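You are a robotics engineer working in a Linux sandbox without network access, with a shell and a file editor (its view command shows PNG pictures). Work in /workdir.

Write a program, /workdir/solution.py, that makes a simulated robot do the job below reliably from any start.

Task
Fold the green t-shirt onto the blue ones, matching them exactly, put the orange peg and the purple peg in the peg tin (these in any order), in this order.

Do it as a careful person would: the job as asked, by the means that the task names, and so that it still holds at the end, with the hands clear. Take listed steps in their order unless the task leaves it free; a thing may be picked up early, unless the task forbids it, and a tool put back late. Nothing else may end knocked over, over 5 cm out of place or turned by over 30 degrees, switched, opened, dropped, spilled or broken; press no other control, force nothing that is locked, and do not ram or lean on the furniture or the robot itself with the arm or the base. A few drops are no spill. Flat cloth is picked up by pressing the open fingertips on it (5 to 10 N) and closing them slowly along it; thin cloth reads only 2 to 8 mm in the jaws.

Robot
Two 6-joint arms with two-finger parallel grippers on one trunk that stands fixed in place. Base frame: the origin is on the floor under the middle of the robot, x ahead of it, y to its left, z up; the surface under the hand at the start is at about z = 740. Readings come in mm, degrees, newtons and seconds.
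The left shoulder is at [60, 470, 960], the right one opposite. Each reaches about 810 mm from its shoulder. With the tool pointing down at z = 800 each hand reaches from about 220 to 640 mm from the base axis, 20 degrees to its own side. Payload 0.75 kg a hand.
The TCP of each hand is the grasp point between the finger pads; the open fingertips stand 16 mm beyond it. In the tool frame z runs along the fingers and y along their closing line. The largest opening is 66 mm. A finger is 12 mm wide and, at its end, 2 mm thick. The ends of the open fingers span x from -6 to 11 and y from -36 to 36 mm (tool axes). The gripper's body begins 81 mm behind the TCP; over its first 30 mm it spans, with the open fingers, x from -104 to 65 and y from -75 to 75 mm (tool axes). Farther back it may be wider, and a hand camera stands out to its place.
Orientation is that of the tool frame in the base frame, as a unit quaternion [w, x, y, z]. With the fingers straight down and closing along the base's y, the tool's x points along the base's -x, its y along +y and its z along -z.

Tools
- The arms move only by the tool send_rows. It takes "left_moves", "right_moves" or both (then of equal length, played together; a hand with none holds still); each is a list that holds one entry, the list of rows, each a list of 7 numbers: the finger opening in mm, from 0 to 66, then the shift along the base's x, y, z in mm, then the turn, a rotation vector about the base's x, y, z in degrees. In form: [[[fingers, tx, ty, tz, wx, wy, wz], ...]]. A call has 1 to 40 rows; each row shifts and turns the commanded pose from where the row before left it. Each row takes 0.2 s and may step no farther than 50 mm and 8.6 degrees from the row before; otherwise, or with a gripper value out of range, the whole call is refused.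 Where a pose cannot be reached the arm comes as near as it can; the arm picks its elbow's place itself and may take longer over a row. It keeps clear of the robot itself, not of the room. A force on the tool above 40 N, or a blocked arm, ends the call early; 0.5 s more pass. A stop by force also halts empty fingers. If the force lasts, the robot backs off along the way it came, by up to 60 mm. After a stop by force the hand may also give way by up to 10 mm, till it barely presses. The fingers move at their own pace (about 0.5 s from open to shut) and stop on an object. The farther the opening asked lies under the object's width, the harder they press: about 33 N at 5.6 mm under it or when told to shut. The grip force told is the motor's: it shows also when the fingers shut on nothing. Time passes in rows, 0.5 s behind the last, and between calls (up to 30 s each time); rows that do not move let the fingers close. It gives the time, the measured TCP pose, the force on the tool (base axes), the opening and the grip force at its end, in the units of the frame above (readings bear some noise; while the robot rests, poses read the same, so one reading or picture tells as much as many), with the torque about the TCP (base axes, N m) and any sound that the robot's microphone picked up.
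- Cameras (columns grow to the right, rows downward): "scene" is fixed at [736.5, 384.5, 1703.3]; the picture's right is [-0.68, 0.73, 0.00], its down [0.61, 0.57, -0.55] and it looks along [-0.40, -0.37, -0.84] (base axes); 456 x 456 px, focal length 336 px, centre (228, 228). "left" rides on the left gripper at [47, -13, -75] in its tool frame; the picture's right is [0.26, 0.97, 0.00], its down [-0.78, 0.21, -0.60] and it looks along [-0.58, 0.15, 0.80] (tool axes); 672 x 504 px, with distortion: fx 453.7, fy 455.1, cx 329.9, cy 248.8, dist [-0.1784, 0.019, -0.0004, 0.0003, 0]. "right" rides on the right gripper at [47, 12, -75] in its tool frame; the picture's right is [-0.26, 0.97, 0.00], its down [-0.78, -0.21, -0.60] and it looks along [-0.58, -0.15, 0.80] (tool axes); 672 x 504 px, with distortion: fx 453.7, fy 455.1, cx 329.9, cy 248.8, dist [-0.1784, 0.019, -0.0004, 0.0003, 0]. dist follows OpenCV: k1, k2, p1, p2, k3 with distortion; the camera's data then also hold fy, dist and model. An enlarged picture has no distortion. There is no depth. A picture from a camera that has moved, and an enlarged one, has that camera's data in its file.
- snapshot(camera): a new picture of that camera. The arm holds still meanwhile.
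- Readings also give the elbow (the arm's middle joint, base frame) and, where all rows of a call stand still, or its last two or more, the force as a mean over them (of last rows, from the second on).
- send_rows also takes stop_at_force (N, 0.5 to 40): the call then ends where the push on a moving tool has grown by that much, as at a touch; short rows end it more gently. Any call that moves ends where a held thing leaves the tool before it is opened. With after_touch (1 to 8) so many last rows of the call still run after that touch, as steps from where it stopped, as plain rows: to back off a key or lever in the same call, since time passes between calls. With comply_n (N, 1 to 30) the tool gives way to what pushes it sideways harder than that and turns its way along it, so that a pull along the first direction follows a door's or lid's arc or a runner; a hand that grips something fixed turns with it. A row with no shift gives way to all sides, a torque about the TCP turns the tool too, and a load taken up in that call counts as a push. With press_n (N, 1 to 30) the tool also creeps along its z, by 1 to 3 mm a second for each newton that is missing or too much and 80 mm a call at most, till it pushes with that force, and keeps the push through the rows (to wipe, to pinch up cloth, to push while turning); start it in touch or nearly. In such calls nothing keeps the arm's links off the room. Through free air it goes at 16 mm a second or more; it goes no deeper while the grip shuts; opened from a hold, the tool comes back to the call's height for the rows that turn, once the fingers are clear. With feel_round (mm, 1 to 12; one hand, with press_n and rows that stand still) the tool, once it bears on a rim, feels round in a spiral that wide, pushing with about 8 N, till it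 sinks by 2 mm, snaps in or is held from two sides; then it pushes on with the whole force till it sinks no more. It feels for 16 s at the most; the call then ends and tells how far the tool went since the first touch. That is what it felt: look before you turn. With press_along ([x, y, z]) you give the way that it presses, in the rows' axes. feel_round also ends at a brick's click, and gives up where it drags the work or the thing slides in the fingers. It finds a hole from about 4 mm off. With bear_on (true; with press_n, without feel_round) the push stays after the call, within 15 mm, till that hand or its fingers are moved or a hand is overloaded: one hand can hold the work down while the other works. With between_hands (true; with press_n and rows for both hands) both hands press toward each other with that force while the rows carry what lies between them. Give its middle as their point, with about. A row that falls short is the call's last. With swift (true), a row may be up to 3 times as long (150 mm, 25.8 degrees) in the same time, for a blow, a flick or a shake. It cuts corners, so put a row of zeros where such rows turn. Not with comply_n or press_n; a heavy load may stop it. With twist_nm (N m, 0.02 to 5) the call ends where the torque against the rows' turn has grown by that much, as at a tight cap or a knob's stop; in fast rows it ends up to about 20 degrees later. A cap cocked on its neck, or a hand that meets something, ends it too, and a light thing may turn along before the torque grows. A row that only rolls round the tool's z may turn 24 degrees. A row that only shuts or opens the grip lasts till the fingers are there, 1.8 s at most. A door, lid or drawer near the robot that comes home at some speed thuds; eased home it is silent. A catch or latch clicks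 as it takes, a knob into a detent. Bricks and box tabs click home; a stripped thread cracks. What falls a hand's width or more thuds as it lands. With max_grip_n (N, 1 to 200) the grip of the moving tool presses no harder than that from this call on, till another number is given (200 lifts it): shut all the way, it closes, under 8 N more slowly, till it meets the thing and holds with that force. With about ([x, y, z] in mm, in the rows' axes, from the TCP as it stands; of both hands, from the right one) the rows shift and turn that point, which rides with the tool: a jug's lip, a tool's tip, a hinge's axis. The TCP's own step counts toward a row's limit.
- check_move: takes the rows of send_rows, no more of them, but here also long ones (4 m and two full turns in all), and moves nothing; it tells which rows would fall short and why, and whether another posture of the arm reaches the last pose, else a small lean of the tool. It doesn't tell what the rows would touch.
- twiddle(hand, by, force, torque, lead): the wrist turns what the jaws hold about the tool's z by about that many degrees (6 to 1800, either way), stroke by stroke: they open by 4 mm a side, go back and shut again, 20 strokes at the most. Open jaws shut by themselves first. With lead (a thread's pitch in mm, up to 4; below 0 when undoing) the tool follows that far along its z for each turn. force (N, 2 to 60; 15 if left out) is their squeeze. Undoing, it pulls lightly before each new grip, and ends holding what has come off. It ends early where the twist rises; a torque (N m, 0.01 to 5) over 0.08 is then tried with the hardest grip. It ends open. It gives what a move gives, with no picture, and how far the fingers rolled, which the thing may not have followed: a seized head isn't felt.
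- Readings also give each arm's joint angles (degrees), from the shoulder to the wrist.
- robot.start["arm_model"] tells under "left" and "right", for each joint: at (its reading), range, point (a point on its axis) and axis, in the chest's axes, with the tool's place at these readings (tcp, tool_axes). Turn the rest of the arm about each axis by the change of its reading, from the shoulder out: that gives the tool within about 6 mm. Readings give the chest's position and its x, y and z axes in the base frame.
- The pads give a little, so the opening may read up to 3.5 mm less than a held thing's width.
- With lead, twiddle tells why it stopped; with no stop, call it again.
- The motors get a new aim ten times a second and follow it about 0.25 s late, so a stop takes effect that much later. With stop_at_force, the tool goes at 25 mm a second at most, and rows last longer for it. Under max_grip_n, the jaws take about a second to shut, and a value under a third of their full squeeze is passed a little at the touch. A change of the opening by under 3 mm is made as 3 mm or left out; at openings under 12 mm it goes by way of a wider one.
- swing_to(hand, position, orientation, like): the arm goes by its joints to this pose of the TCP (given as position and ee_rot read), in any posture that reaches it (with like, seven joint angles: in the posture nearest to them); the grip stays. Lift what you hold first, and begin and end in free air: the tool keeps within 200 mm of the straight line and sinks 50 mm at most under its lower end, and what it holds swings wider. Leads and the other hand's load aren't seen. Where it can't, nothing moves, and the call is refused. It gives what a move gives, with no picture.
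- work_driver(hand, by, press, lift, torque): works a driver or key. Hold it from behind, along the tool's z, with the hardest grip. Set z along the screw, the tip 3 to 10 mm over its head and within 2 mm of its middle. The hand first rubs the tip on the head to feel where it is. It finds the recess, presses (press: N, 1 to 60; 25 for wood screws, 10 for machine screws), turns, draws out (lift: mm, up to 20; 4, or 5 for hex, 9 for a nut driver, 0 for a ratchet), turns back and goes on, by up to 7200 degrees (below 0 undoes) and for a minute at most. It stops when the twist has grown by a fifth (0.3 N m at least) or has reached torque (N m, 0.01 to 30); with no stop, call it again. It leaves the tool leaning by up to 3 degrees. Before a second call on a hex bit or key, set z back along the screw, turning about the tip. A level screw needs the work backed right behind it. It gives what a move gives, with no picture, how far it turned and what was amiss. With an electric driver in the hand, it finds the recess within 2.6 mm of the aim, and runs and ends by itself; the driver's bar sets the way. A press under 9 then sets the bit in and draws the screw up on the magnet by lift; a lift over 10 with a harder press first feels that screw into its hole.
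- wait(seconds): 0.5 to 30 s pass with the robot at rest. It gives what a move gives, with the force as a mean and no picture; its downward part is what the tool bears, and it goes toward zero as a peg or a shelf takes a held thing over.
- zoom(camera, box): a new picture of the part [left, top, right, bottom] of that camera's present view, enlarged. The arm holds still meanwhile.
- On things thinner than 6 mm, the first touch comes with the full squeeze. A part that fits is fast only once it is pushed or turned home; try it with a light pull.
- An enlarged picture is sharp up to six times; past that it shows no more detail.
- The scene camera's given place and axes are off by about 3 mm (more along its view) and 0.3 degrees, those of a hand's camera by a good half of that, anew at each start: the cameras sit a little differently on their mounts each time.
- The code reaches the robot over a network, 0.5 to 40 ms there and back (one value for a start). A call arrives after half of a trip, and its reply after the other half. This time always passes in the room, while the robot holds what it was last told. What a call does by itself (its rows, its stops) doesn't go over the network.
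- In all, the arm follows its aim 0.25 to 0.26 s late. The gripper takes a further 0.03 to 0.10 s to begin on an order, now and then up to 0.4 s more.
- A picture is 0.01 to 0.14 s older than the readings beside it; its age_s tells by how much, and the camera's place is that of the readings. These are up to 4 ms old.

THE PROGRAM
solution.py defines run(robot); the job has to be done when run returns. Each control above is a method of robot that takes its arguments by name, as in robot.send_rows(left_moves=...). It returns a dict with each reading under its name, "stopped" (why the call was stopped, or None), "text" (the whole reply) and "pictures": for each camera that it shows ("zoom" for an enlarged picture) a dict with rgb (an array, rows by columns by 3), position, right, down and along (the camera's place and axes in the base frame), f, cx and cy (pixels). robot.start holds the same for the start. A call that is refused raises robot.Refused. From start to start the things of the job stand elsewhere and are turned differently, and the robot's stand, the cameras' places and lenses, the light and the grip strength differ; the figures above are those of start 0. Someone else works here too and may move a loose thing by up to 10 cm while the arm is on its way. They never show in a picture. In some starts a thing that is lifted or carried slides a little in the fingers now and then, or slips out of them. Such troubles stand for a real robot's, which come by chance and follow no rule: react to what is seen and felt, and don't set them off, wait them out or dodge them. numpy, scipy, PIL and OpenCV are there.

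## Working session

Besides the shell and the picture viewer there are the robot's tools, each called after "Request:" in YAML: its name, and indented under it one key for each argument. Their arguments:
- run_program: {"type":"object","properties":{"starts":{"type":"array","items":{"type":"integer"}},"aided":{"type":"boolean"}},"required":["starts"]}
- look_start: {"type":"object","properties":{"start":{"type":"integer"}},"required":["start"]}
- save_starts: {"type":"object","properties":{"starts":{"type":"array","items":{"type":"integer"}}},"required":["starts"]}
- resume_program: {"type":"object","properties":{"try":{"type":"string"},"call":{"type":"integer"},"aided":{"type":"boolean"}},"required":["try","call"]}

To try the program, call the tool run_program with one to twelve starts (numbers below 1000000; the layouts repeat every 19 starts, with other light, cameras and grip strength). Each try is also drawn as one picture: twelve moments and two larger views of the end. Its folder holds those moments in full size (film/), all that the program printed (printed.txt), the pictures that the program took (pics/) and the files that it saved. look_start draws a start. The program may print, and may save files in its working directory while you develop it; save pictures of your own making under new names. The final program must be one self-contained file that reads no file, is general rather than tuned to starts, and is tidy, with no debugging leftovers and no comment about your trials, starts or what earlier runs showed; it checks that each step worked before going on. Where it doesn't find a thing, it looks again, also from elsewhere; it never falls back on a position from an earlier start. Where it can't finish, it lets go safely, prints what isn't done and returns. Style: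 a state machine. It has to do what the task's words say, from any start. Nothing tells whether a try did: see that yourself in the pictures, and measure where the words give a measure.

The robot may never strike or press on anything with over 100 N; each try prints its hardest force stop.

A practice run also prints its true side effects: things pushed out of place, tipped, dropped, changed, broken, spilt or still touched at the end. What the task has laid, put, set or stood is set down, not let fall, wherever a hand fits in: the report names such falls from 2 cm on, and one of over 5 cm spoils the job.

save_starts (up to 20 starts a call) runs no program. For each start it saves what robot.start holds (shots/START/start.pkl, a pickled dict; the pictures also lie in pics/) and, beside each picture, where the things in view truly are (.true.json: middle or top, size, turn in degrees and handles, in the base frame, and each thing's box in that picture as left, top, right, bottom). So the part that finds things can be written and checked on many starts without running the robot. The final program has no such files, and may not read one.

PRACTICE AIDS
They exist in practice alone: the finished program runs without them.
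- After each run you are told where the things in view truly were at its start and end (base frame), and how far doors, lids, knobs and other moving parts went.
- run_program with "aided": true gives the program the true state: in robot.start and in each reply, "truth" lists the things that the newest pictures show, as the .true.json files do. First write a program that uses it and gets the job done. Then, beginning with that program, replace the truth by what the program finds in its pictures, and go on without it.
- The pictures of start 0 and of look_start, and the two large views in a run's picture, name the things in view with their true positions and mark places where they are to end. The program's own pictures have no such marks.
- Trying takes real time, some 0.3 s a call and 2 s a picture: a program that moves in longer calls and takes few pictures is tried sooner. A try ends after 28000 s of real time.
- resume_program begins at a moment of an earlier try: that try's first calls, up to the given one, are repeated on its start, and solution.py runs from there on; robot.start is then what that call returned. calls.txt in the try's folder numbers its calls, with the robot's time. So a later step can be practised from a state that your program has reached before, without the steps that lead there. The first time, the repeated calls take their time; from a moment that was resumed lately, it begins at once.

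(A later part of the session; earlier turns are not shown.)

```bash
cd /workdir; cat dev/p1_base.py dev/p3_move.py
```

```text
"""Fold the green t-shirt onto the pile of blue ones, then put both pegs in the tin.

Lengths are in mm and angles in degrees, in the robot's base frame unless said otherwise.
"""
from collections import Counter
from contextlib import suppress
from dataclasses import dataclass
from enum import Enum, auto
from itertools import zip_longest

import cv2
import numpy as np
from scipy.optimize import least_squares
from scipy.spatial.transform import Rotation

TABLE = 740.0
UP = np.array([0.0, 0.0, 1.0])
SIDE = {"left": 1, "right": -1}
BODY_FRONT, BODY_HEIGHTS = 180.0, (776.0, 840.0)  # the robot's trunk overhangs the table


class Trouble(Exception):
    """The job cannot be carried on."""


class Stopped(Exception):
    """A move ended early: the tool met something, or what it held slipped out."""


# ---------------------------------------------------------------- geometry

def way(angle):
    """The level unit vector at this angle from the base's x."""
    return np.array([np.cos(np.radians(angle)), np.sin(np.radians(angle)), 0.0])


def bearing(vector):
    return float(np.degrees(np.arctan2(vector[1], vector[0])))


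def wrap(angle, period=360):
    return (angle + period / 2) % period - period / 2


def spot(x, y, height=0.0):
    return np.array([x, y, TABLE + height])


def tilt(lean, toward):
    """The rotation that swings downward fingers by lean toward a direction."""
    return Rotation.from_rotvec(np.radians(lean) * way(toward - 90))


def fingers_down(yaw=0.0, lean=0.0, toward=0.0):
    """Fingers pointing down and closing across the direction yaw, then leaned."""
    return tilt(lean, toward) * Rotation.from_euler("yz", [180, yaw], degrees=True)


@dataclass
class Frame:
    """A thing's own axes on the table: u along its yaw, v to the left of that."""
    x: float
    y: float
    yaw: float

    def at(self, u, v, height=0.0):
        return spot(self.x, self.y, height) + u * way(self.yaw) + v * way(self.yaw + 90)

    def axes(self):
        return np.array([way(self.yaw)[:2], way(self.yaw + 90)[:2]])

    def to_base(self, points):
        return np.asarray(points) @ self.axes() + (self.x, self.y)

    def to_own(self, points):
        return (np.asarray(points)[..., :2] - (self.x, self.y)) @ self.axes().T

    def shifted(self, by):
        return Frame(self.x + by[0], self.y + by[1], self.yaw)

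    def near(self, other, gap, angle):
        """Whether another frame lies as this one does, end for end or not."""
        return (np.hypot(self.x - other.x, self.y - other.y) < gap
                and abs(wrap(self.yaw - other.yaw, 180)) < angle)


def from_polygon(points, polygon):
    """For each point: how far it lies outside a clockwise polygon, and the nearest side's way."""
    sides = np.roll(polygon, -1, axis=0) - polygon
    lengths = np.linalg.norm(sides, axis=1) + 1e-9
    ways = sides / lengths[:, None]
    offsets = np.asarray(points, float)[:, None, :2] - polygon
    along = np.clip((offsets * ways).sum(-1), 0, lengths)
    gaps = np.linalg.norm(offsets - along[..., None] * ways, axis=-1)
    across = ways[:, 0] * offsets[..., 1] - ways[:, 1] * offsets[..., 0]
    nearest = (gaps - 1e-6 * np.abs(across)).argmin(1)
    each = np.arange(len(offsets))
    return np.copysign(gaps[each, nearest], across[each, nearest]), ways[nearest]


# ---------------------------------------------------------------- moving

FINGERTIPS = np.array([0.0, 0.0, 16.0])                 # from the TCP, in tool axes
CAMERA = np.array([47.0, 0.0, -75.0])
CLEAR_SIGHT = np.array([-0.36, 0.0, 0.93])              # the camera's view past the fingers
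FINGER = np.array([(x, y, z) for xs, ys, z in (((-8, 13), (-2, 5), 18), ((-14, 20), (-2, 20), -15),
                                               ((-36, 30), (-2, 44), -56)) for x in xs for y in ys])
HELD_PEG = np.array([(x, y, z) for x in (-65, 65) for y in (-12, 12) for z in (-2, 22)])
WRIST_BEHIND_TIPS, WRIST_REACH = 216.0, 584.0
JOINTS = [0, 1, 3, 4, 5, 6]                             # those of the seven readings that move
DEAD_BAND = np.array([0.2, 1.25, 0.9, 0.1, 0.4, 0.1])   # how far each joint trails its command
HAND_CORNERS = np.array([(x, y, z) for z in (-97, -127) for x, y in
                         ((25, 75), (25, -75), (-25, 75), (-25, -75), (65, 0), (-104, 0))])


@dataclass
class Step:
    """Where a hand's fingertips go next; what is left out stays as it is."""
    tip: np.ndarray = None
    turn: Rotation = None
    opening: float = None
    rows: int = 1         # at least so many
    stride: float = 35.0  # mm a row at most


class Arm:
    """One arm: its readings, and rows that allow for its soft, sticking joints."""

    def __init__(self, hand, start):
        model, chest = start["arm_model"][hand], np.array(start["chest position"])
        self.hand = hand
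        self.zero = np.array(model["at"])[JOINTS]
        self.limits = np.array(model["range"])[JOINTS]
        self.pivots = np.array(model["point"])[JOINTS] + chest
        self.axes = np.array(model["axis"])[JOINTS]
        self.axes /= np.linalg.norm(self.axes, axis=1)[:, None]
        self.tcp = np.array(model["tcp"]) + chest
        self.tool = Rotation.from_matrix(np.array(model["tool_axes"]).T).as_matrix()
        self.shoulder = self.pivots[1]
        self.offsets = np.zeros(6)  # true joint angles less their readings
        self.read(start)
        self.opening = float(np.clip(self.width, 0, 66))
        self.start_afresh()

    def read(self, reply):
        w, x, y, z = reply[self.hand + "_ee_rot"]
        turn = Rotation.from_quat([x, y, z, w])
        tip = np.array(reply[self.hand + "_position"]) + turn.apply(FINGERTIPS)
        readings = np.array(reply[self.hand + "_joint angles"])[JOINTS]
        self.joints = self.offsets + self.solve(tip, turn, readings)
        self.tip, self.turn = self.pose(self.joints)
        self.width = reply[self.hand + "_width"]
        self.push = reply[self.hand + "_wrist_force"][2]

    def start_afresh(self):
        """Take the measured pose for the commanded one, as the robot does after a stop."""
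        self.aim, self.aim_turn, self.aim_joints = self.tip.copy(), self.turn, self.joints.copy()
        self.sent, axes, _ = self.forward(self.joints - self.offsets)
        self.sent_turn = Rotation.from_matrix(axes)
        self.slack, self.bias, self.behind = np.zeros(6), np.zeros(6), False

    def allow_for(self, offsets):
        change, self.offsets = offsets - self.offsets, offsets
        self.joints, self.aim_joints = self.joints + change, self.aim_joints + change
        self.tip, self.turn = self.pose(self.joints)
        self.aim, self.aim_turn = self.pose(self.aim_joints)

    def forward(self, joints):
        """The TCP, the tool's axes and the Jacobian at these joint angles."""
        turn, shift, axes, pivots = np.eye(3), np.zeros(3), [], []
        own_turns = Rotation.from_rotvec(self.axes * np.radians(joints - self.zero)[:, None])
        for axis, pivot, own in zip(self.axes, self.pivots, own_turns.as_matrix()):
            axes.append(turn @ axis)
            pivots.append(turn @ pivot + shift)
            shift, turn = shift + turn @ (pivot - own @ pivot), turn @ own
        tcp, axes = turn @ self.tcp + shift, np.array(axes)
        return tcp, turn @ self.tool, np.vstack([np.cross(axes, tcp - pivots).T, 200 * axes.T])

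    def pose(self, joints):
        tcp, axes, _ = self.forward(joints)
        return tcp + axes @ FINGERTIPS, Rotation.from_matrix(axes)

    def camera_error(self, eye, readings, offsets):
        """The shift and turn from where the hand's camera is read to be to where it is."""
        (read_tip, read_turn), (tip, turn) = self.pose(readings), self.pose(readings + offsets)
        turn = turn * read_turn.inv()
        return tip + turn.apply(eye - read_tip) - eye, turn

    def solve(self, tip, turn, joints):
        """Joint angles for a pose of the fingertips, found from these on."""
        goal, goal_axes = tip - turn.apply(FINGERTIPS), turn.as_matrix()
        for _ in range(30):
            tcp, axes, jacobian = self.forward(joints)
            miss = np.r_[goal - tcp, 200 * Rotation.from_matrix(goal_axes @ axes.T).as_rotvec()]
            if np.linalg.norm(miss) < 0.1:
                break
            step = np.degrees(np.linalg.solve(jacobian.T @ jacobian + 25 * np.eye(6),
                                              jacobian.T @ miss))
            joints = joints + step * min(1, 15 / np.abs(step).max())
            joints = np.clip(joints, self.limits[:, 0] + 3, self.limits[:, 1] - 3)
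        return joints

    def holds(self, thinnest, thickest=30.0):
        return self.opening == 0 and thinnest < self.width < thickest

    def heading(self, tip):
        return bearing(tip - self.shoulder)

    def within_reach(self, tip, turn):
        """The pose, leaned away from the shoulder as far as it takes to reach tip, or nearly."""
        heading = self.heading(tip)
        for effort in range(80):
            near = tip - max(effort - 54, 0) * way(heading)
            leaned = tilt(min(effort, 54), heading) * turn
            wrist = near - leaned.apply([0, 0, WRIST_BEHIND_TIPS])
            if np.linalg.norm(wrist - self.shoulder) <= WRIST_REACH:
                return near, leaned
        raise Trouble(f"the {self.hand} hand cannot reach {np.round(tip)}")

    def give(self):
        """By how many mm a newton of downward push bends the arm at its aim."""
        return (np.linalg.norm((self.aim - self.shoulder)[:2]) / 550) ** 3

    def row(self, tip, turn, opening):
        """The row that takes the fingertips on to this pose."""
        joints = self.solve(*self.within_reach(tip, turn), self.aim_joints)
        self.slack = np.clip(self.slack + (joints - self.aim_joints) / 0.4, -1, 1)
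        self.aim, self.aim_turn, self.aim_joints, self.opening = tip, turn, joints, opening
        tcp, axes, _ = self.forward(joints - self.offsets + DEAD_BAND * self.slack + self.bias)
        shift = tcp - self.sent
        twist = (Rotation.from_matrix(axes) * self.sent_turn.inv()).as_rotvec(degrees=True)
        excess = max(np.linalg.norm(shift) / 49.5, np.linalg.norm(twist) / 8.5, 1)
        shift, twist, self.behind = shift / excess, twist / excess, excess > 1
        self.sent = self.sent + shift
        self.sent_turn = Rotation.from_rotvec(twist, degrees=True) * self.sent_turn
        return [float(value) for value in (opening, *shift, *twist)]

    def rows_needed(self, step):
        far = 0 if step.tip is None else np.linalg.norm(step.tip - self.aim)
        angle = 0 if step.turn is None else (step.turn * self.aim_turn.inv()).magnitude()
        return int(np.ceil(max(step.rows, far / step.stride, np.degrees(angle) / 7)))

    def rows(self, step, count):
        tip, turn, opening = self.aim, self.aim_turn, self.opening
        shift = np.zeros(3) if step.tip is None else step.tip - tip
        twist = np.zeros(3) if step.turn is None else (step.turn * turn.inv()).as_rotvec()
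        widening = 0 if step.opening is None else step.opening - opening
        return [self.row(tip + t * shift, Rotation.from_rotvec(t * twist) * turn,
                         opening + t * widening) for t in np.arange(1, count + 1) / count]

    def note_press(self):
        """A press has moved the command: it now lies below the touch by the arm's give."""
        sunk = UP * (self.tip[2] - max(self.push - 3, 0) * self.give() - self.aim[2])
        self.aim, self.sent = self.aim + sunk, self.sent + sunk
        self.aim_joints = self.solve(*self.within_reach(self.aim, self.aim_turn), self.aim_joints)

    def hides(self, tip, eye, points):
        """The share of the points that the arm would hide from eye, pointing down at tip."""
        out, wrist = way(self.heading(tip)), tip + WRIST_BEHIND_TIPS * UP
        span = wrist - self.shoulder
        apart = np.linalg.norm(span)
        rise = (UP * (span @ out) - out * span[2]) / apart
        elbow = self.shoulder + span / 2 + rise * np.sqrt(max(303 ** 2 - apart ** 2 / 4, 0))
        parts = [(p, 60) for a, b in ((self.shoulder, elbow), (elbow, wrist))
                 for p in np.linspace(a, b, 7)]
        parts += [(tip + 35 * UP, 50), (tip + 120 * UP, 95), (tip + 125 * UP + 80 * out, 55)]
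        rays = (points - eye) / np.linalg.norm(points - eye, axis=1)[:, None]
        hidden = [np.linalg.norm(np.cross(rays, p - eye), axis=1) < radius for p, radius in parts]
        return np.any(hidden, axis=0).mean()


def clears_body(tip, turn):
    """Whether the gripper keeps off the robot's trunk in this pose."""
    corners = tip + turn.apply(HAND_CORNERS)
    return not np.any((corners[:, 0] < BODY_FRONT + 18) & (corners[:, 2] < BODY_HEIGHTS[1] + 18))


class Rig:
    """Both arms and the cameras."""

    def __init__(self, robot):
        self.robot = robot
        self.scene = robot.start["pictures"]["scene"]
        self.scene_error = np.zeros(3), Rotation.identity()
        self.arm = {hand: Arm(hand, robot.start) for hand in SIDE}

    def play(self, paths, settle=False, press=None):
        """Play a list of steps for each hand.

        With settle, the miss at the end, in free air, is allowed for in later moves.
        With press, the tool keeps pushing down with that many newtons.
        """
        arms = [self.arm[hand] for hand in paths]
        rows = {arm.hand: [] for arm in arms}
        for steps in zip_longest(*paths.values(), fillvalue=Step()):
            count = max(arm.rows_needed(step) for arm, step in zip(arms, steps))
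            for arm, step in zip(arms, steps):
                rows[arm.hand] += arm.rows(step, count)
        while any(arm.behind for arm in arms):
            for arm in arms:
                rows[arm.hand] += arm.rows(Step(), 1)
        options = {"press_n": press, "press_along": [0, 0, -1]} if press else {}
        for first in range(0, len(rows[arms[0].hand]), 40):
            moves = {hand + "_moves": [own[first:first + 40]] for hand, own in rows.items()}
            reply = self.robot.send_rows(**moves, **options)
            for arm in self.arm.values():
                arm.read(reply)
            if reply["stopped"]:
                for arm in arms:
                    arm.start_afresh()
                raise Stopped(reply["stopped"])
        for arm in arms:
            if press:
                arm.note_press()
            elif settle and np.abs(arm.aim_joints - arm.joints).max() < 4:
                arm.bias += 0.7 * np.clip(arm.aim_joints - arm.joints, -2, 2)

    def move(self, hand, *steps, **options):
        self.play({hand: steps}, **options)

    def route(self, hand, tip, turn, opening=None, height=110.0):
        """Steps that go over everything on the table to a pose in free air."""
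        arm = self.arm[hand]
        level = max(TABLE + height, min(arm.aim[2], tip[2]))
        steps = []
        if np.linalg.norm((tip - arm.aim)[:2]) > 60 or (turn * arm.aim_turn.inv()).magnitude() > 1:
            if arm.aim[2] < level - 5:
                steps.append(Step(np.r_[arm.aim[:2], level]))
            over = np.r_[tip[:2], max(level, tip[2])]
            steps += self.swing(arm, steps[0].tip if steps else arm.aim, over, turn)
        return steps + [Step(tip, turn, opening, rows=2, stride=25)]

    def travel(self, hand, *pose, **options):
        self.play({hand: self.route(hand, *pose, **options)}, settle=True)

    @staticmethod
    def swing(arm, start, end, turn):
        """Steps along a line that turn the wrist the way its range allows."""
        def split(rotation):
            along = rotation.apply([0, 0, 1])
            lean = tilt(np.degrees(np.arccos(min(-along[2], 1))), bearing(along))
            return lean.as_rotvec(), bearing((lean.inv() * rotation).apply([-1, 0, 0]))

        (lean0, yaw0), (lean1, yaw1) = split(arm.aim_turn), split(turn)
        rolled = arm.heading(start) + SIDE[arm.hand] * arm.aim_joints[-1]
        yaw0 = rolled + wrap(yaw0 - rolled)
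        yaw1 = arm.heading(end) + wrap(yaw1 - arm.heading(end))
        count = 1 + int(abs(yaw1 - yaw0) // 60)
        return [Step(start + t * (end - start), Rotation.from_rotvec(lean0 + t * (lean1 - lean0))
                     * fingers_down(yaw0 + t * (yaw1 - yaw0)), stride=45)
                for t in np.arange(1, count + 1) / count]

    def park(self, region):
        """Raise the hands to their own sides, where they hide least of a region."""
        points = np.array([spot(x, y, 10) for x in np.linspace(*region[:2], 9)
                           for y in np.linspace(*region[2:], 9)])
        routes = {}
        for hand, arm in self.arm.items():
            places = [arm.shoulder - 20 * UP + reach * way(SIDE[hand] * angle)
                      for angle in (-45, -20, 0, 20, 45) for reach in (330, 430)]
            place = min(places, key=lambda p: arm.hides(p, self.scene["position"], points)
                        + np.linalg.norm(p - arm.aim) / 50000)
            if np.linalg.norm(place - arm.aim) > 1:
                routes[hand] = self.route(hand, place, fingers_down(arm.heading(place)))
        if routes:
            self.play(routes, settle=True)

    def scene_view(self, region, height):
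        corners = project(self.scene, [spot(x, y, height) for x in region[:2] for y in region[2:]])
        size = np.array(self.scene["rgb"].shape[1::-1])
        low, high = np.clip(corners.min(0), 0, size), np.clip(corners.max(0), 0, size)
        half = np.clip((high - low).max(), 60, size.min()) / 2
        middle = np.clip((low + high) / 2, half, size - half)
        box = [int(edge) for edge in (*(middle - half), *(middle + half))]
        picture = self.robot.zoom(camera="scene", box=box)["pictures"]["zoom"]
        return TopView(corrected(picture, *self.scene_error), region, height)

    def overhead_view(self, hand, frame, height):
        """The view from straight over a thing, through the gap between the open fingers."""
        eye = frame.at(0, 0, height + 400)
        heading = self.arm[hand].heading(eye)
        yaw = heading + np.clip(wrap(frame.yaw + 180 - heading), -168, 168)
        sight = fingers_down(yaw).apply(FINGERTIPS - CAMERA + (0, SIDE[hand] * 12, 0))
        length = np.linalg.norm(sight)
        turn = fingers_down(yaw, np.degrees(np.arccos(-sight[2] / length)), bearing(-sight))
        self.travel(hand, eye - length * UP, turn, opening=66)
        return self.hand_view(hand, around(eye, 190), height)

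    def hand_view(self, hand, region, height):
        """The view from a hand's camera, with the fingers and what they hold blacked out."""
        arm, picture = self.arm[hand], self.robot.snapshot(camera=hand)["pictures"][hand]
        eye = np.array(picture["position"])
        picture = corrected(picture, *arm.camera_error(eye, arm.joints - arm.offsets, arm.offsets))
        picture["rgb"] = np.array(picture["rgb"])
        fingers = [(FINGER + (0, arm.width / 2, 0)) * (1, side, 1) for side in (1, -1)]
        for part in fingers if arm.opening else fingers + [HELD_PEG]:
            pixels = project(picture, arm.tip + arm.turn.apply(part - FINGERTIPS))
            cv2.fillConvexPoly(picture["rgb"], cv2.convexHull(np.int32(pixels)), 0)
        return TopView(picture, region, height)

    def calibrate(self, sightings, frame):
        """Find the joints' offsets and the scene camera's error that make all sightings of the
        open shirt agree, and allow for them from now on. False if they cannot be made to agree."""
        def split(values):
            return (dict(zip(SIDE, values[:12].reshape(2, 6))),
                    (values[12:15], Rotation.from_rotvec(values[15:18], degrees=True)))

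        def gaps(values):
            offsets, scene_error = split(values)
            outline = Frame(*values[18:] + (frame.x, frame.y, frame.yaw)).to_base(open_shape())
            for hand, readings, eye, rays in sightings:
                shift, turn = (self.arm[hand].camera_error(eye, readings, offsets[hand])
                               if hand else scene_error)
                turned = turn.apply(rays)
                points = eye + shift + turned * (rays[:, 2:] - shift[2]) / turned[:, 2:]
                yield from_polygon(points, outline)[0]

        def misses(values, scale):
            softened = scale * np.arctan(np.concatenate(list(gaps(values))) / scale)
            return np.r_[softened / 3, values / usual]

        usual = np.repeat([1.2, 2.5, 1.2, 2.5, 3, 0.25, 10], 3)
        values = np.zeros(len(usual))
        for scale in (30, 4):
            values = least_squares(misses, values, x_scale=usual, max_nfev=15, args=(scale,)).x
        if np.mean([np.mean(np.abs(own) < 4) > 0.7 for own in gaps(values)]) < 0.8:
            return False
        offsets, self.scene_error = split(values)
        for hand, arm in self.arm.items():
            arm.allow_for(offsets[hand])
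        return True
```

```bash
cd /workdir; cat dev/p2_see.py
```

```text
# ---------------------------------------------------------------- the things' shapes

SHIRT_LENGTH = 451.0
SHIRT_MIDDLE = 235.0
NECK = [(440, 65), (451, 54), (440, 35), (434, 12)]
OPEN_SIDE = [(0, 166.5), (264, 167), (247, 203), (337, 258), (346, 252), (409, 140)]
FOLDED_LENGTH, FOLDED_WIDTH = FOLDED = np.array([229.0, 189.0])


def mirrored(left, right=None):
    """A clockwise outline from its left half, listed from back to front."""
    return np.array(left + [(u, -v) for u, v in reversed(right or left)], float)


@dataclass
class Solid:
    """A thing whose outline, in its own frame, stands between two heights."""
    outline: np.ndarray
    low: float
    high: float
    grounds: tuple = ("wood",)

    @property
    def size(self):
        return np.ptp(self.outline, axis=0)


PILE = Solid(mirrored([(-112, 72), (-100, 85), (82, 88), (95, 62), (106, 50), (97, 22)]), 7, 36)
TIN = Solid(mirrored([(-64, 35), (-57, 42), (57, 42), (64, 35)]), 4, 45)
PEG = Solid(mirrored([(-43, 7.5), (43, 7.5)]), 3, 13, ("wood", "green", "blue"))


def folded_side(near, far):
    """A side folded in, by its half width at the hem and at the shoulder."""
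    return [(0, near), (440 - (far - 65) * 0.42, far)]


def open_shape():
    """The shirt's outline in its own frame: u from the hem to the collar."""
    return mirrored(OPEN_SIDE + NECK)


def one_side_shape(near, far):
    return mirrored(OPEN_SIDE + NECK, folded_side(near, far) + NECK)


def strip_shape(near, far):
    return mirrored(folded_side(near, far) + NECK)


def packet_shape(half_width):
    """The fully folded shirt, about its middle."""
    collar = [(u - SHIRT_LENGTH + FOLDED_LENGTH / 2, v)
              for u, v in folded_side(0, half_width)[1:] + NECK]
    return mirrored([(-FOLDED_LENGTH / 2, half_width)] + collar)


@dataclass
class Stage:
    """A stage of the folding: the outline, how many half widths it takes, its edges' heights."""
    shape: callable
    widths: int
    heights: tuple


OPEN = Stage(open_shape, 0, (2, 4))
ONE_SIDE = Stage(one_side_shape, 2, (3, 7))
STRIP = Stage(strip_shape, 2, (5, 13))
PACKET = Stage(packet_shape, 1, (6, 19))


# ---------------------------------------------------------------- seeing

def project(picture, points):
    """The pixels at which points show in a picture (far outside it if they don't)."""
    rays = np.asarray(points, float) - picture["position"]
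    depth = np.maximum(rays @ picture["along"], 1e-3)
    x, y = rays @ picture["right"] / depth, rays @ picture["down"] / depth
    if picture.get("dist") is not None:
        k1, k2, p1, p2, k3 = picture["dist"]
        r2 = np.minimum(x * x + y * y, 1.6)
        gain = 1 + r2 * (k1 + r2 * (k2 + r2 * k3))
        x, y = (x * gain + 2 * p1 * x * y + p2 * (r2 + 2 * x * x),
                y * gain + 2 * p2 * x * y + p1 * (r2 + 2 * y * y))
    return np.stack([picture["cx"] + picture["f"] * x,
                     picture["cy"] + picture.get("fy", picture["f"]) * y], -1)


def corrected(picture, shift, turn):
    """The picture with its camera's place and axes put right."""
    axes = {name: turn.apply(np.array(picture[name], float)) for name in ("right", "down", "along")}
    return {**picture, **axes, "position": picture["position"] + shift}


def around(point, reach):
    """A square region of the table: (least x, most x, least y, most y)."""
    return point[0] - reach, point[0] + reach, point[1] - reach, point[1] + reach


def distance_to(mask):
    return cv2.distanceTransform(np.uint8(~mask), cv2.DIST_L2, 3)


class TopView:
    """A picture redrawn from straight above, a pixel to the mm, and sorted by colour."""

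    def __init__(self, picture, region, height):
        self.eye = np.asarray(picture["position"], float)
        self.z = TABLE + height
        x, y = np.mgrid[region[0]:region[1], region[2]:region[3]]
        self.corner = np.array([region[0], region[2]])
        pixels = np.float32(project(picture, np.dstack([x, y, np.full(x.shape, self.z)])) - 0.5)
        size = np.array(picture["rgb"].shape[1::-1])
        seen = ((pixels > 1) & (pixels < size - 2)).all(-1)
        for z in BODY_HEIGHTS:
            seen &= x + (self.eye[0] - x) * max(z - self.z, 0) / (self.eye[2] - self.z) > BODY_FRONT
        pixels = np.clip(pixels, 0, size - 1).astype(np.float32)
        self.rgb = cv2.remap(picture["rgb"], pixels, None, cv2.INTER_LINEAR)
        smooth = cv2.GaussianBlur(np.float32(self.rgb) / 255, (0, 0), 1.0)
        hue, depth, light = cv2.split(cv2.cvtColor(smooth, cv2.COLOR_RGB2HSV))
        self.hue = hue = (hue + 25) % 360 - 25

        def tint(low, high, least_depth, least_light):
            return seen & (hue > low) & (hue < high) & (depth > least_depth) & (light > least_light)

        lit_wood = tint(24, 66, 0.2, 0.42)

        def of_wood(values, otherwise):
            return np.median(values[lit_wood]) if lit_wood.any() else otherwise

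        redness = np.log((smooth[..., 0] + 0.02) / (smooth[..., 1] + 0.02))
        shade = np.clip((0.92 - light / of_wood(light, 0.8)) / 0.22, 0, 1)
        ruddy = redness > of_wood(redness, 0.2) + 0.19 + 0.12 * shade
        usual = of_wood(depth, 0.4)
        self.colour = {
            "green": tint(72, 165, 0.25, 0.09),
            "blue": tint(195, 240, 0.24, 0.07),
            "purple": tint(250, 335, 0.22, 0.12),
            "red": tint(-25, 14, 0.45, 0.12),
            "orange": tint(5, 36, 0.45, 0.2) & ruddy,
            "wood": tint(13, 66, 0.55 * usual, 0.42) | tint(13, 66, 0.8 * usual, 0.16),
        }

    def patches(self, colour, least_area):
        """The patches of a colour, holes filled, the largest first."""
        mask = cv2.morphologyEx(np.uint8(self.colour[colour]), cv2.MORPH_OPEN, np.ones((3, 3)))
        mask = cv2.morphologyEx(mask, cv2.MORPH_CLOSE, np.ones((5, 5)))
        rims = cv2.findContours(mask, cv2.RETR_EXTERNAL, cv2.CHAIN_APPROX_NONE)[0]
        rims = sorted((r for r in rims if cv2.contourArea(r) >= least_area),
                      key=cv2.contourArea, reverse=True)
        return [cv2.drawContours(np.zeros_like(mask), [r], -1, 1, -1) > 0 for r in rims]

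    def all_patches(self, colour, least_area):
        return np.any([np.zeros(self.hue.shape, bool), *self.patches(colour, least_area)], axis=0)

    def points(self, mask):
        return np.argwhere(mask) + self.corner

    def rim(self, patch, grounds=("wood",)):
        """Points where a patch truly ends: not where the robot or the picture's edge cuts it."""
        ground = np.any([self.colour[g] for g in grounds], axis=0) & ~patch
        ground = cv2.morphologyEx(np.uint8(ground), cv2.MORPH_OPEN, np.ones((4, 4))) > 0
        to_patch, to_ground = distance_to(patch), distance_to(ground)
        own = to_patch <= to_ground
        return self.points(own & (distance_to(~own) < 1.2) & (to_ground < 7)).astype(float)

    def silhouette(self, solid, frame):
        """The outline that a solid has in this view: each side from its foot or from its top."""
        corners = frame.to_base(solid.outline)
        ends = np.stack([corners, np.roll(corners, -1, axis=0)], 1) - self.eye[:2]
        (ax, ay), (bx, by) = ends.transpose(1, 2, 0)
        height = np.where(ay * bx > ax * by, solid.high, solid.low)
        scale = (self.eye[2] - self.z) / (self.eye[2] - TABLE - height)
        return (self.eye[:2] + ends * scale[:, None, None]).reshape(-1, 2)


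@dataclass
class Fit:
    """An outline laid over rim points."""
    values: np.ndarray  # x, y, yaw and whatever else was left free
    share: float        # of the points that lie on the outline
    hold: float         # mm of rim that fix it in its loosest direction

    @property
    def frame(self):
        return Frame(*self.values[:3])


def fit_outline(points, outline, guesses, near=6.0):
    """Lay outline(*values) over the points from each guess; all its sides may shrink a little."""
    if len(points) < 36:
        return Fit(np.array(guesses[0], float), 0.0, 0.0)
    every = max(3.0, len(points) / 250)
    points = np.random.default_rng(0).permutation(points)[:int(len(points) / every)]

    def misses(values, guess):
        gaps = from_polygon(points, outline(*values[:-1]))[0] - values[-1]
        return np.r_[gaps, 0.03 * (values[:-1] - guess), [0.15 * values[-1]] * 100]

    results = []
    for guess in guesses:
        values = np.r_[guess, 0.0]
        for scale in (4 * near, near / 2):
            result = least_squares(misses, values, loss="cauchy", f_scale=scale,
                                   max_nfev=30, args=(guess,))
            values = result.x
        results.append(result)
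    best = min(results, key=lambda result: result.cost).x
    gaps, ways = from_polygon(points, outline(*best[:-1]))
    on = ways[np.abs(gaps - best[-1]) < near]
    return Fit(best[:-1], len(on) / len(points), every * np.linalg.eigvalsh(on.T @ on)[0])


def fit_solid(view, points, solid, guesses, near):
    return fit_outline(points, lambda *pose: view.silhouette(solid, Frame(*pose)), guesses, near)


def see_solid(view, colour, solid, yaws=None):
    """The frame of a solid of this colour, or None. Without yaws it may lie any way."""
    length, width = solid.size
    for patch in view.patches(colour, length * width / 4)[:4]:
        points = view.points(patch)
        if len(points) > 3.5 * length * width:
            continue
        axis = bearing(np.linalg.eigh(np.cov(points.T))[1][:, 1])
        guesses = [(*(points.mean(0) + shift * way(yaw)[:2]), yaw)
                   for yaw in yaws or axis + np.arange(0, 180, 45) for shift in (-20, 20)]
        fit = fit_solid(view, view.rim(patch, solid.grounds), solid, guesses, min(7, width / 3.5))
        if fit.share > 0.6 and fit.hold > width / 4:
            return Frame(*fit.values[:2], wrap(fit.values[2], 180))
    return None


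def see_peg(view, colour):
    return see_solid(view, colour, PEG)


def see_pile(view):
    return see_solid(view, "blue", PILE, yaws=(-15, 15))


def see_pile_again(view, pile):
    """The pile's frame, shifted as far as blue shows beyond where the pile was thought to end."""
    points = view.points(view.all_patches("blue", 200))
    scale = (view.eye[2] - TABLE - PILE.high) / (view.eye[2] - view.z)
    points = view.eye[:2] + scale * (points - view.eye[:2])
    own = np.r_[pile.to_own(points), [FOLDED / 2, -FOLDED / 2]]
    return Frame(*pile.at(*own.min(0) + own.max(0))[:2], pile.yaw)


def see_tin(view):
    return see_solid(view, "red", TIN)


def see_tin_again(view, tin):
    """The tin's frame from the part of it that shows past the fingers, or None if it has gone."""
    fit = fit_solid(view, view.rim(view.all_patches("red", 120)), TIN, [(tin.x, tin.y, tin.yaw)], 4)
    return fit.frame if fit.share > 0.7 and fit.hold > 12 and fit.frame.near(tin, 25, 12) else None


def see_in_tin(view, tin, colour):
    """Whether a peg shows through the tin's mouth, in a view drawn at the height of its rim."""
    peg, red = view.colour[colour], view.colour["red"]
    if colour == "orange" and red.any():
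        peg = peg & (view.hue > np.median(view.hue[red]) + 7)
    points = view.points(cv2.morphologyEx(np.uint8(peg), cv2.MORPH_OPEN, np.ones((3, 3))) > 0)
    return (np.abs(tin.to_own(points)) < TIN.size / 2 - 4).all(1).sum() > 120


def see_extent(view, frame):
    """The least and the greatest (u, v) of the folded shirt in a frame, or None."""
    patches = view.patches("green", FOLDED_LENGTH * FOLDED_WIDTH / 3)
    if not patches:
        return None
    return np.percentile(frame.to_own(view.points(patches[0])), (0.05, 99.95), axis=0)


def see_lower_half(view, pile):
    """How far the folded shirt's lower half shows at its right side, by the upper half's shadow."""
    u, v = np.mgrid[-70:65, -150:0]
    pixels = np.float32(pile.to_base(np.dstack([u, v])) - view.corner)[..., ::-1].copy()
    inside = cv2.remap(np.uint8(view.all_patches("green", 1500)), pixels, None, cv2.INTER_NEAREST)
    light = cv2.remap(cv2.GaussianBlur(np.log(view.rgb[..., 1] + 8.0), (0, 0), 0.8), pixels, None,
                      cv2.INTER_LINEAR)
    edge = np.polyval(np.polyfit(u[:, 0], inside.argmax(1), 2), u[:, 0])
    inward = np.clip(edge.astype(int)[:, None] + np.arange(3, 42), 0, light.shape[1] - 1)
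    light = np.take_along_axis(light, inward, 1)
    rise = cv2.blur(light[:, 4:] - light[:, :-4], (1, 15))
    return np.median(np.where(rise.max(1) > 0.15, rise.argmax(1) + 5, 0))


def shirt_rim(view):
    return view.rim(view.all_patches("green", 1500), ("wood", "blue"))


def rays_to_rim(view, most):
    """Rays from the camera to points on the shirt's rim, leaving out those seen at a slant."""
    rim = shirt_rim(view)
    rays = np.c_[rim, np.full(len(rim), view.z)] - view.eye
    rays = rays[np.linalg.norm(rays, axis=1) < -2 * rays[:, 2]]
    return np.random.default_rng(0).permutation(rays)[:most]


@dataclass
class Shirt:
    """The shirt as it lies: its stage, frame and half widths, the share of its rim that fits."""
    stage: Stage
    frame: Frame
    widths: np.ndarray
    share: float
    rim: np.ndarray

    def outline(self):
        return self.frame.to_base(self.stage.shape(*self.widths))

    def half_width(self, u):
        return float(np.interp(u, *self.stage.shape(*self.widths)[:2].T))

    def hem_reach(self, side):
        """How far the cloth reaches out to the left or the right near the hem."""
        u, v = self.frame.to_own(self.rim).T
        return np.max(SIDE[side] * v[u < 70], initial=0)


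def see_shirt(view, stage):
    """The shirt, taken to be at this stage, or None if too little of it shows."""
    def outline(x, y, yaw, *widths):
        return view.silhouette(Solid(stage.shape(*widths), *stage.heights), Frame(x, y, yaw))

    points = shirt_rim(view)
    if len(points) < 180:
        return None
    widths = [FOLDED_WIDTH / 2] * stage.widths
    usual = stage.shape(*widths)
    centre = (usual.min(0) + usual.max(0)) / 2
    middle = (points.min(0) + points.max(0)) / 2
    guesses = [(*(middle - Frame(0, 0, yaw).to_base(centre)), yaw, *widths) for yaw in (-15, 0, 15)]
    fit = fit_outline(points, outline, guesses, near=8.0)
    return Shirt(stage, fit.frame, fit.values[3:], fit.share, points) if fit.hold > 40 else None


def see_edge(view, edge, inward):
    """The shift from the point edge to where the shirt's rim runs in a close view, or None."""
    depth, along = Frame(*edge[:2], inward).to_own(shirt_rim(view)).T
    near = (np.abs(along) < 40) & (np.abs(depth) < 45)
    return np.median(depth[near]) * way(inward) if near.sum() > 15 else None


def see_shift(view, outline):
    """The shift from the outline to where the shirt's rim runs in a close view, or None."""
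    fit = fit_outline(shirt_rim(view), lambda x, y: outline + (x, y), [(0.0, 0.0)])
    return np.r_[fit.values, 0] if fit.share > 0.5 and np.linalg.norm(fit.values) < 40 else None
```

```bash
cd /workdir; cat dev/hook.py dev/mk.sh dev/tidy.py dev/endm.py dev/judge.py dev/seq.py; sed -n 300,340p dev/p4_job.py
```

```text
# ======== dev hooks
import os, re, pickle, glob, time, traceback, json
from PIL import Image
np.set_printoptions(precision=0, suppress=True, linewidth=200)
START=int(re.search(r'start(\d+)',os.getcwd()).group(1)); VAR=START//19
LOG=open('log.txt','w'); CLOCK=[0.]; TRUTH={}; NV=[0]; JOB=[None]
def log(*a): LOG.write(f'{CLOCK[0]:6.1f} '+' '.join(map(str,a))+'\n'); LOG.flush()
print=log
class Spy:
    def __init__(s,robot): s.r=robot; s.start=robot.start; s.Refused=robot.Refused; s.n=0; s.take(s.start)
    def take(s,r):
        CLOCK[0]=r.get('clock',CLOCK[0]); s.last=r; seen={}
        for o in r.get('truth') or []:
            if o['name'] not in seen or o.get('centre',[0,0,0])[2]>seen[o['name']].get('centre',[0,0,0])[2]: seen[o['name']]=o
        TRUTH.update(seen); return r
    def __getattr__(s,k):
        f=getattr(s.r,k)
        def g(**kw): s.n+=1; return s.take(f(**kw))
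        return g
def wrapf(obj,name,after):
    f=getattr(obj,name) if not isinstance(obj,dict) else obj[name]
    def g(*a,**k):
        r=f(*a,**k); after(r,*a,**k); return r
    if isinstance(obj,dict): obj[name]=g
    else: setattr(obj,name,g)
import sys
def caller():
    f=sys._getframe(2); out=[]
    while f and len(out)<2:
        if f.f_code.co_name not in ('g','move','play','_play','_move','<lambda>','views','find','<dictcomp>','follow'): out.append(f.f_code.co_name)
        f=f.f_back
    return '<'.join(out)
_play0=Rig.play
def _play(s,paths,**k):
    why=''
    try: _play0(s,paths,**k)
    except Stopped as e: why='STOP '+str(e)[:150]; raise
    finally:
        for h in paths:
            a=s.arm[h]; log(f"  {caller()} {h[0]} tip={a.tip} e={a.tip-a.aim} Fz={a.push:.0f} w={a.width}{' press' if k.get('press') else ''}",why)
    if PEEK and sys._getframe(2).f_code.co_name in PEEK:
        s.robot.zoom(camera='scene',box=[0,100,200,300]); o=TRUTH.get('green t-shirt',{}); log('PEEK',o.get('centre'),tshirt(),tblue())
PEEK=[]; SPLIT=[]
_move0=Rig.move
def _move(s,hand,*steps,**k):
    if SPLIT and sys._getframe(1).f_code.co_name=='stack' and len(steps)>5:
        for st in steps:
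            _move0(s,hand,st,**k); p=JOB[0].pile
            px=project(s.scene,p.at(0,60,60)); im=s.robot.zoom(camera='scene',box=[int(px[0]-65),int(px[1]-65),int(px[0]+65),int(px[1]+65)])['pictures']['zoom']['rgb']
            NV[0]+=1; Image.fromarray(im).save(f'top_{NV[0]:02d}_flip.png'); log('PEEK',tshirt(),tblue())
    else: _move0(s,hand,*steps,**k)
Rig.move=_move
Rig.play=_play
def save(v,name,polys=(),pts=None):
    im=v.rgb.copy()
    for Q in polys: cv2.polylines(im,[np.int32((Q-v.corner)[:,::-1])],True,(255,255,255),1)
    if pts is not None and len(pts): q=np.int32(pts-v.corner); im[q[:,0],q[:,1]]=(255,0,255)
    NV[0]+=1; Image.fromarray(im[::-1,::-1]).save(f'top_{NV[0]:02d}_{name}.png')
def fr(f): return 'None' if f is None else f'({f.x:.0f},{f.y:.0f},{f.yaw:.1f})'
def tshirt():
    o=TRUTH.get('green t-shirt')
    return '' if not o else f"| true c {o['centre'][:2]} hem {o['own_corners'][0]} {o['own_corners'][1]} neck {o['neck']} top {o['top_z']}".replace('.0','')
def tblue():
    o=TRUTH.get('folded blue t-shirt')
    return '' if not o else f"blue {o['centre'][:2]} {o['yaw']}".replace('.0','')
def _solid(r,v,c,solid,yaws=None):
    o=TRUTH.get({'blue':'folded blue t-shirt','red':'peg tin'}.get(c,c+' peg'),{})
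    log('SEE',c,'hand' if v.eye[2]<1300 else 'scene',fr(r),'| true',o.get('centre'),o.get('yaw'))
    if c=='blue' and v.eye[2]<1300: pickle.dump(v.__dict__,open('pileview.pkl','wb'))
    if r is None or v.eye[2]<1300 or c=='blue': save(v,c,[v.silhouette(solid,r)] if r else [])
def _shirt(r,v,stage):
    name=stage.shape.__name__[:-6]
    if r is None: log('SEE',name,None); save(v,name); return
    log('SEE',name,fr(r.frame),r.widths,f'share {r.share:.2f}','reach %.0f %.0f'%(r.hem_reach('left'),r.hem_reach('right')) if stage is STRIP else '',tshirt()); save(v,name,[r.outline()])
def _over(r,v,p):
    end=sys._getframe(2).f_code.co_name=='check_stack'; name='end' if end else 'extent'
    log('SEE',name,'' if r is None else f'{r.ravel()} size {r[1]-r[0]}','frame',fr(p),tshirt(),tblue())
    if end: json.dump(dict(truth=TRUTH,pile=(p.x,p.y,p.yaw)),open('end.json','w'))
    pt=v.patches('green',1500)
    if pt: np.save(name+'.npy',v.points(pt[0]))
    save(v,name,[p.to_base(np.array([(114.5,94.5),(114.5,-94.5),(-114.5,-94.5),(-114.5,94.5)]))])
def _again(r,v,t):
    o=TRUTH.get('peg tin',{}); log('SEE tin again',fr(r),'prior',fr(t),'| true',o.get('centre'),o.get('yaw')); save(v,'tin',[v.silhouette(TIN,r or t)],v.rim(v.all_patches('red',120)))
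def _shift(r,v,outline): log('SEE shift',r); save(v,'shift',[outline+(r[:2] if r is not None else 0)],shirt_rim(v))
def _edge(r,v,edge,inward): log('SEE edge',r); save(v,'shift',[Frame(*(edge+(0 if r is None else r))[:2],inward).to_base([(0,-40),(0,40)])],shirt_rim(v))
def _pa(r,v,p): log('SEE pile again',fr(r),'prior',fr(p),tblue()); pickle.dump((v.__dict__,enc(p),TRUTH),open(f'endview{NV[0]}.pkl','wb'))
G=globals(); wrapf(G,'see_lower_half',lambda r,v,p:log('SEE showing',r)); wrapf(G,'see_pile_again',_pa); wrapf(G,'see_edge',_edge); wrapf(G,'see_solid',_solid); wrapf(G,'see_shirt',_shirt); wrapf(G,'see_shift',_shift); wrapf(G,'see_extent',_over); wrapf(G,'see_tin_again',_again)
wrapf(Job,'next_stroke',lambda r,j,sh:log('STROKE','none' if r is None else '(%.0f,%.0f)'%tuple(r[1]),'fold %.0f want %.0f'%(j.extent[0,0],j.fold_on_pile())))
wrapf(G,'see_in_tin',lambda r,v,t,c:log('IN TIN',c,r,TRUTH.get(c+' peg',{}).get('centre')))
wrapf(Rig,'calibrate',lambda r,s,si,f:log('CAL',r,[len(x[-1]) for x in si],*[np.array2string(a,precision=1) for a in (s.arm['left'].offsets,s.arm['right'].offsets,s.scene_error[0],s.scene_error[1].as_rotvec(degrees=True)*10)]))
STAGES=[OPEN,ONE_SIDE,STRIP,PACKET]
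def enc(v):
    if isinstance(v,Frame): return dict(F=(v.x,v.y,v.yaw))
    if isinstance(v,Stage): return dict(G=[x is v for x in STAGES].index(True))
    if isinstance(v,Shirt): return dict(S=enc([v.stage,v.frame,v.widths,v.share]))
    return type(v)(enc(x) for x in v) if isinstance(v,(list,tuple)) else v
def dec(v):
    if isinstance(v,dict): return Frame(*v['F']) if 'F' in v else STAGES[v['G']] if 'G' in v else Shirt(*dec(v['S']),np.zeros((1,2)))
    return type(v)(dec(x) for x in v) if isinstance(v,(list,tuple)) else v
def mark(job,state):
    d=dict(clock=CLOCK[0],state=state.name,scene=job.rig.scene,serr=job.rig.scene_error,arms={h:dict(a.__dict__) for h,a in job.rig.arm.items()},
           job={k:enc(v) for k,v in job.__dict__.items() if k not in('rig','visits')})
    try:
        if state.name not in('INSPECT','CLEAR_PEGS','CENTRE_SHIRT','CALIBRATE'): pickle.dump(d,open(f'mark_{job.rig.robot.n}.pkl','wb'))
    except Exception as e: log('no mark',e)
    log('STATE',state.name,'call',job.rig.robot.n)
for _s in State:
    if hasattr(Job,_s.name.lower()):
        def _mk(st,f):
            def g(s):
                if st.name in STOP_AT: raise Trouble('dev stop')
                mark(s,st); r=f(s); return JUMP.get(st.name,r)
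            return g
        setattr(Job,_s.name.lower(),_mk(_s,getattr(Job,_s.name.lower())))
STOP_AT=[]; JUMP={}; P={}; FIRST=[State.CALIBRATE]
def run(robot):
    spy=Spy(robot)
    try:
        setup(); G.update(P); log(P)
        if spy.start['clock']>0.5:
            d=min((pickle.load(open(f,'rb')) for f in glob.glob(f'/workdir/runs/{RESUME[0]}_start{START}/mark_*.pkl')),key=lambda d:abs(d['clock']-spy.start['clock']))
            job=Job.__new__(Job); job.rig=Rig.__new__(Rig); job.rig.robot=spy; job.rig.scene=d['scene']; job.rig.scene_error=d['serr']; job.rig.arm={}
            for h,a in d['arms'].items(): job.rig.arm[h]=Arm.__new__(Arm); job.rig.arm[h].__dict__.update(a)
            for k,v in d['job'].items(): setattr(job,k,dec(v))
            job.visits=Counter(); FIRST[0]=State[P.get('FROM',d['state'])]; log('resumed',d['clock'],d['state'])
        else: job=Job(spy)
        JOB[0]=job; job.run(FIRST[0]); log('FINISHED')
    except Trouble as t:
        log('TROUBLE',t,job.undone())
        if 'dev stop' not in str(t): job.let_go()
    except Exception: log(traceback.format_exc()[-900:])
RESUME=['*']
cd /workdir; cat dev/p1_base.py dev/p2_see.py dev/p3_move.py dev/p4_job.py > dev/main.py; cat dev/main.py dev/hook.py dev/e.py > solution.py; python3 -m py_compile solution.py; date
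import sys,glob,re,numpy as np
for d in sorted(glob.glob(f'/workdir/runs/{sys.argv[1]}_*'),key=lambda d:int(d.split('start')[1])):
    L=open(d+'/log.txt').read(); s=int(d.split('start')[1]); T=L[L.find('STATE STACK'):]
    w=[x for x in re.findall(r'pinch<stack.* w=([\d.]+)',T) if float(x)<15]; out=[]
    for l in T.split('\n'):
        if 'SEE end' in l:
            m=re.search(r'SEE end \[(.*?)\]',l)
            if m:
                e=[float(t) for t in m.group(1).split()]; top=re.search(r'top (\d+)',l)
                out.append('n%+.0f f%+.0f v%+.0f w%.0f'%(-114.5-e[0],e[2]-114.5,(e[1]+e[3])/2,e[3]-e[1])+(' z'+top.group(1)[1:] if top else ''))
        if 'SEE showing' in l: out.append('s%.0f'%float(l.split()[-1]))
        if 'STROKE' in l: st=l.split()[2]
        if 'STATE SMOOTH' in l: out.append('>'+st+'>')
        if 'STATE NUDGE' in l: out.append('>N>')
        if 'STOP' in l: out.append('STOP')
        if 'TROUBLE' in l and 'dev stop' not in l: out.append(l)
    x=re.findall(r'SEE extent .*? size \[(.*?)\]',L)
    print(s,s%19,*re.findall(r': (-?[\d.]+)',L.split('\n')[0]),'pk',x[-1].split()[1] if x else '','w',*w,'|',*out)
"""python3 dev/endm.py RUN : green's outline (hand cam) against the true top blue shirt"""
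import re,glob,json,sys,numpy as np,cv2
rows=[]
for d in sorted(glob.glob(f'/workdir/runs/{sys.argv[1]}_*'),key=lambda d:int(d.split('start')[1])):
    try: P=np.load(d+'/end.npy').astype(float); J=json.load(open(d+'/end.json'))
    except Exception: print(d[-4:],'no end'); continue
    T=J['truth']; b=T.get('folded blue t-shirt'); g=T.get('green t-shirt')
    c,yaw=(b['centre'][:2],b['yaw']+90) if b else (J['pile'][:2],J['pile'][2])
    a=np.radians(yaw); Q=(P-c)@np.array([[np.cos(a),np.sin(a)],[-np.sin(a),np.cos(a)]]).T
    def edge(ax,sg,lo,hi):
        o=1-ax; t=np.arange(lo,hi,6); e=[(sg*Q[np.abs(Q[:,o]-k)<3,ax]).max()*sg for k in t]; p=np.polyfit(t,e,1); return np.degrees(p[0])*(1 if ax else -1)
    m=Q.mean(0); yl,yr,yn=edge(1,1,m[0]-70,m[0]+60),edge(1,-1,m[0]-70,m[0]+60),edge(0,-1,m[1]-55,m[1]+55)
    r=cv2.minAreaRect(np.float32(Q)); ra=(r[2]+45)%90-45
    ov=np.r_[-np.array([114.5,94.5])-Q.min(0),Q.max(0)-(114.5,94.5)]
    print(d.split('start')[1],'over n,r,f,l',np.round(ov).astype(int),'size',np.round(np.ptp(Q,axis=0)).astype(int),'yaw L,R,N,rect',np.round([yl,yr,yn,ra]).astype(int),'fill %.2f'%(len(Q)/r[1][0]/r[1][1]),'nearx',P[:,0].min(),
      *(['dc',np.int32(np.subtract(g['centre'][:2],c)),'top',g['top_z'],'pile err',np.round(np.subtract(J['pile'],(*c,yaw)))] if g else []))
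    rows.append(np.r_[ov,yl,yr,yn,ra])
print('mean',np.round(np.mean(rows,0),1),'sd',np.round(np.std(rows,0),1))
"""python3 dev/judge.py RUN : measures + sheet from the pictures of runs without hooks"""
import sys,glob,json,re; sys.path.insert(0,'/workdir/dev')
exec(open('/workdir/dev/main.py').read())
from PIL import Image
from view import sheet
def load(f):
    d=json.load(open(f)); p={k:(np.array(v) if isinstance(v,list) else v) for k,v in d.items()}; p['rgb']=np.array(Image.open(f[:-4]+'png').convert('RGB')); return p
fs=[]; rows=[]
for d in sorted(glob.glob(f'/workdir/runs/{sys.argv[1]}_*'),key=lambda d:int(d.split('start')[1])):
    s=d.split('start')[1]; O=[]
    for f in sorted(glob.glob(d+'/pics/*_right.json')):
        j=json.load(open(f))
        if j['along'][2]<-.95 and j['position'][2]>1130 and j['position'][1]<-100: O.append(f)
    P=[load(f) for f in O]; top=P[-1]['position']
    same=[p for p in P if np.linalg.norm((p['position']-top)[:2])<45]
    isb=[bool(TopView(p,around(top,190),30).patches('blue',22000)) for p in same]
    blue=[p for p,b in zip(same,isb) if b][-1]; ends=[p for p,b in zip(same,isb) if not b]
    v=TopView(blue,around(top,190),30); pile=see_pile(v); rim=v.rim(v.patches('blue',9000)[0],PILE.grounds)[::3]
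    def miss(x): return from_polygon(v.eye[:2]+(rim-v.eye[:2])*(1+x[3]/400),v.silhouette(PILE,Frame(*x[:3])))[0]
    x=least_squares(miss,[pile.x,pile.y,pile.yaw,0],loss='cauchy',f_scale=3).x; pile=Frame(*x[:3]); dz=x[3]-4
    out=[]
    for k,p in enumerate((ends[0],ends[-1])):
        p=dict(p,position=p['position']+dz*UP); v=TopView(p,around(top,190),55); q=see_pile_again(v,pile); e=see_extent(v,q); sh=see_lower_half(v,q)
        im=v.rgb.copy(); cv2.polylines(im,[np.int32((q.to_base(FOLDED/2*np.array([(1,1),(1,-1),(-1,-1),(-1,1)]))-v.corner)[:,::-1])],True,(255,255,255),1)
        im=np.ascontiguousarray(im[::-1,::-1][30:-30,30:-30]); cv2.putText(im,s+('' if k else ' flip'),(3,16),0,.55,(0,0,0),2)
        if k or len(sys.argv)>2: fs.append(im)
    Q=q.to_own(v.points(v.patches('green',9000)[0])); r=cv2.minAreaRect(np.float32(Q)); ov=np.r_[-FOLDED/2-e[0],e[1]-FOLDED/2]
    print(s,int(s)%19,'strokes',len(ends)-1,'over n,r,f,l',np.round(ov).astype(int),'size',np.round(e[1]-e[0]).astype(int),'yaw %.0f'%((r[2]+45)%90-45),'fill %.2f'%(len(Q)/r[1][0]/r[1][1]),'showing %.0f'%sh,'dz %.0f'%dz)
    rows.append(np.r_[ov,e[1]-e[0],sh])
print('mean',np.round(np.mean(rows,0),1),'sd',np.round(np.std(rows,0),1))
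sheet(fs,'/workdir/pics/v.png',w=266 if len(sys.argv)>2 else 380,n=6 if len(sys.argv)>2 else 4)
"""python3 dev/seq.py RUN starts(comma or -) width name[:index] ...  -> pics/v.png"""
import sys,glob,os,re; sys.path.insert(0,'/workdir/dev')
from view import *
n=sys.argv[1]; runs=sorted(glob.glob(f'/workdir/runs/{n}_*'),key=lambda d:int(re.search(r'start(\d+)',d).group(1)))
if sys.argv[2]!='-': runs=[d for d in runs if re.search(r'start(\d+)',d).group(1) in sys.argv[2].split(',')]
w,_,cols=sys.argv[3].partition('x'); fs=[]
for d in runs:
    T=sorted(glob.glob(d+'/top_*.png'))
    for a in sys.argv[4:]:
        name,_,i=a.partition(':'); c=[t for t in T if t.endswith('_'+name+'.png')]
        try: im=np.array(Image.open(c[int(i or 0)]).convert('RGB'))
        except IndexError: im=np.zeros((9,10,3),np.uint8)
        if name in('packet','strip','one_side'):
            g=(im[...,1].astype(int)>im[...,0]*1.15)&(im[...,1].astype(int)>im[...,2]*1.15); P=np.argwhere(g)
            if len(P):
                c=np.median(P,0).astype(int); h=170 if name=='packet' else 260; im=np.pad(im,((h,h),(h,h),(0,0)))[c[0]:c[0]+2*h,c[1]:c[1]+2*h]
        im=cv2.resize(im,(int(w),int(w)),interpolation=cv2.INTER_AREA)
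        if a==sys.argv[4]: cv2.putText(im,re.search(r'start(\d+)',d).group(1),(3,16),0,.55,(0,0,0),2)
        fs.append(im)
sheet(fs,'/workdir/pics/v.png',w=int(w),n=int(cols or len(sys.argv)-4))
        self.rig.move(hand, *arc)
        back = max(forward, 0)
        beyond = arm.aim + 22 * inward - 0.4 * back * ahead
        self.rig.move(hand, Step(opening=35), Step(), Step(beyond, stride=15),
                      Step(beyond + 70 * UP - 1.5 * back * way(arm.heading(beyond))))

    def fold_side(self, hand, u, v):
        """Carry a sleeve over the body in a low arc; that side of the shirt rolls in after it."""
        frame, side = self.shirt.frame, SIDE[hand]
        grip = self.pinch(hand, frame.at(u, side * v), frame.yaw - side * 90,
                          fingers_down(frame.yaw), SLEEVE_OPENING)
        if grip is not None:
            radius = v - SIDE_CREASE - 5
            self.lay_over(hand, grip, 2 * radius, radius / 2, 20)

    def fold_right(self):
        self.expected = [(ONE_SIDE, STRIP_REGION), (OPEN, SHIRT_REGION)]
        roomy = [grip for grip in SLEEVE_GRIPS if self.room_by_tin(self.shirt.frame, grip) > 10]
        self.fold_side("right", *(roomy[0] if roomy else SLEEVE_GRIPS[-1]))
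        return State.INSPECT

    def fold_left(self):
        self.expected = [(STRIP, STRIP_REGION), (ONE_SIDE, SHIRT_REGION)]
        self.fold_side("left", *SLEEVE_GRIPS[0])
        return State.INSPECT

    def tuck_corner(self):
        """If a corner of the hem has not rolled in with its side, lift it and lay it over."""
        frame, hand = self.shirt.frame, max(SIDE, key=self.shirt.hem_reach)
        reach = self.shirt.hem_reach(hand)
        if reach < LOOSE_CORNER or self.attempt > 2:
            return State.FOLD_HEM
        self.expected = [(STRIP, STRIP_REGION)]
        place = frame.at(max(55, BODY_FRONT + 80 - frame.x), SIDE[hand] * (reach - 28))
        grip = self.pinch(hand, place, frame.yaw - SIDE[hand] * 90, fingers_down(frame.yaw),
                          opening=42, bite=22)
        if grip is not None:
            self.lay_over(hand, grip, reach - 55, 45, -10)
        return State.INSPECT

    def fold_hem(self):
```

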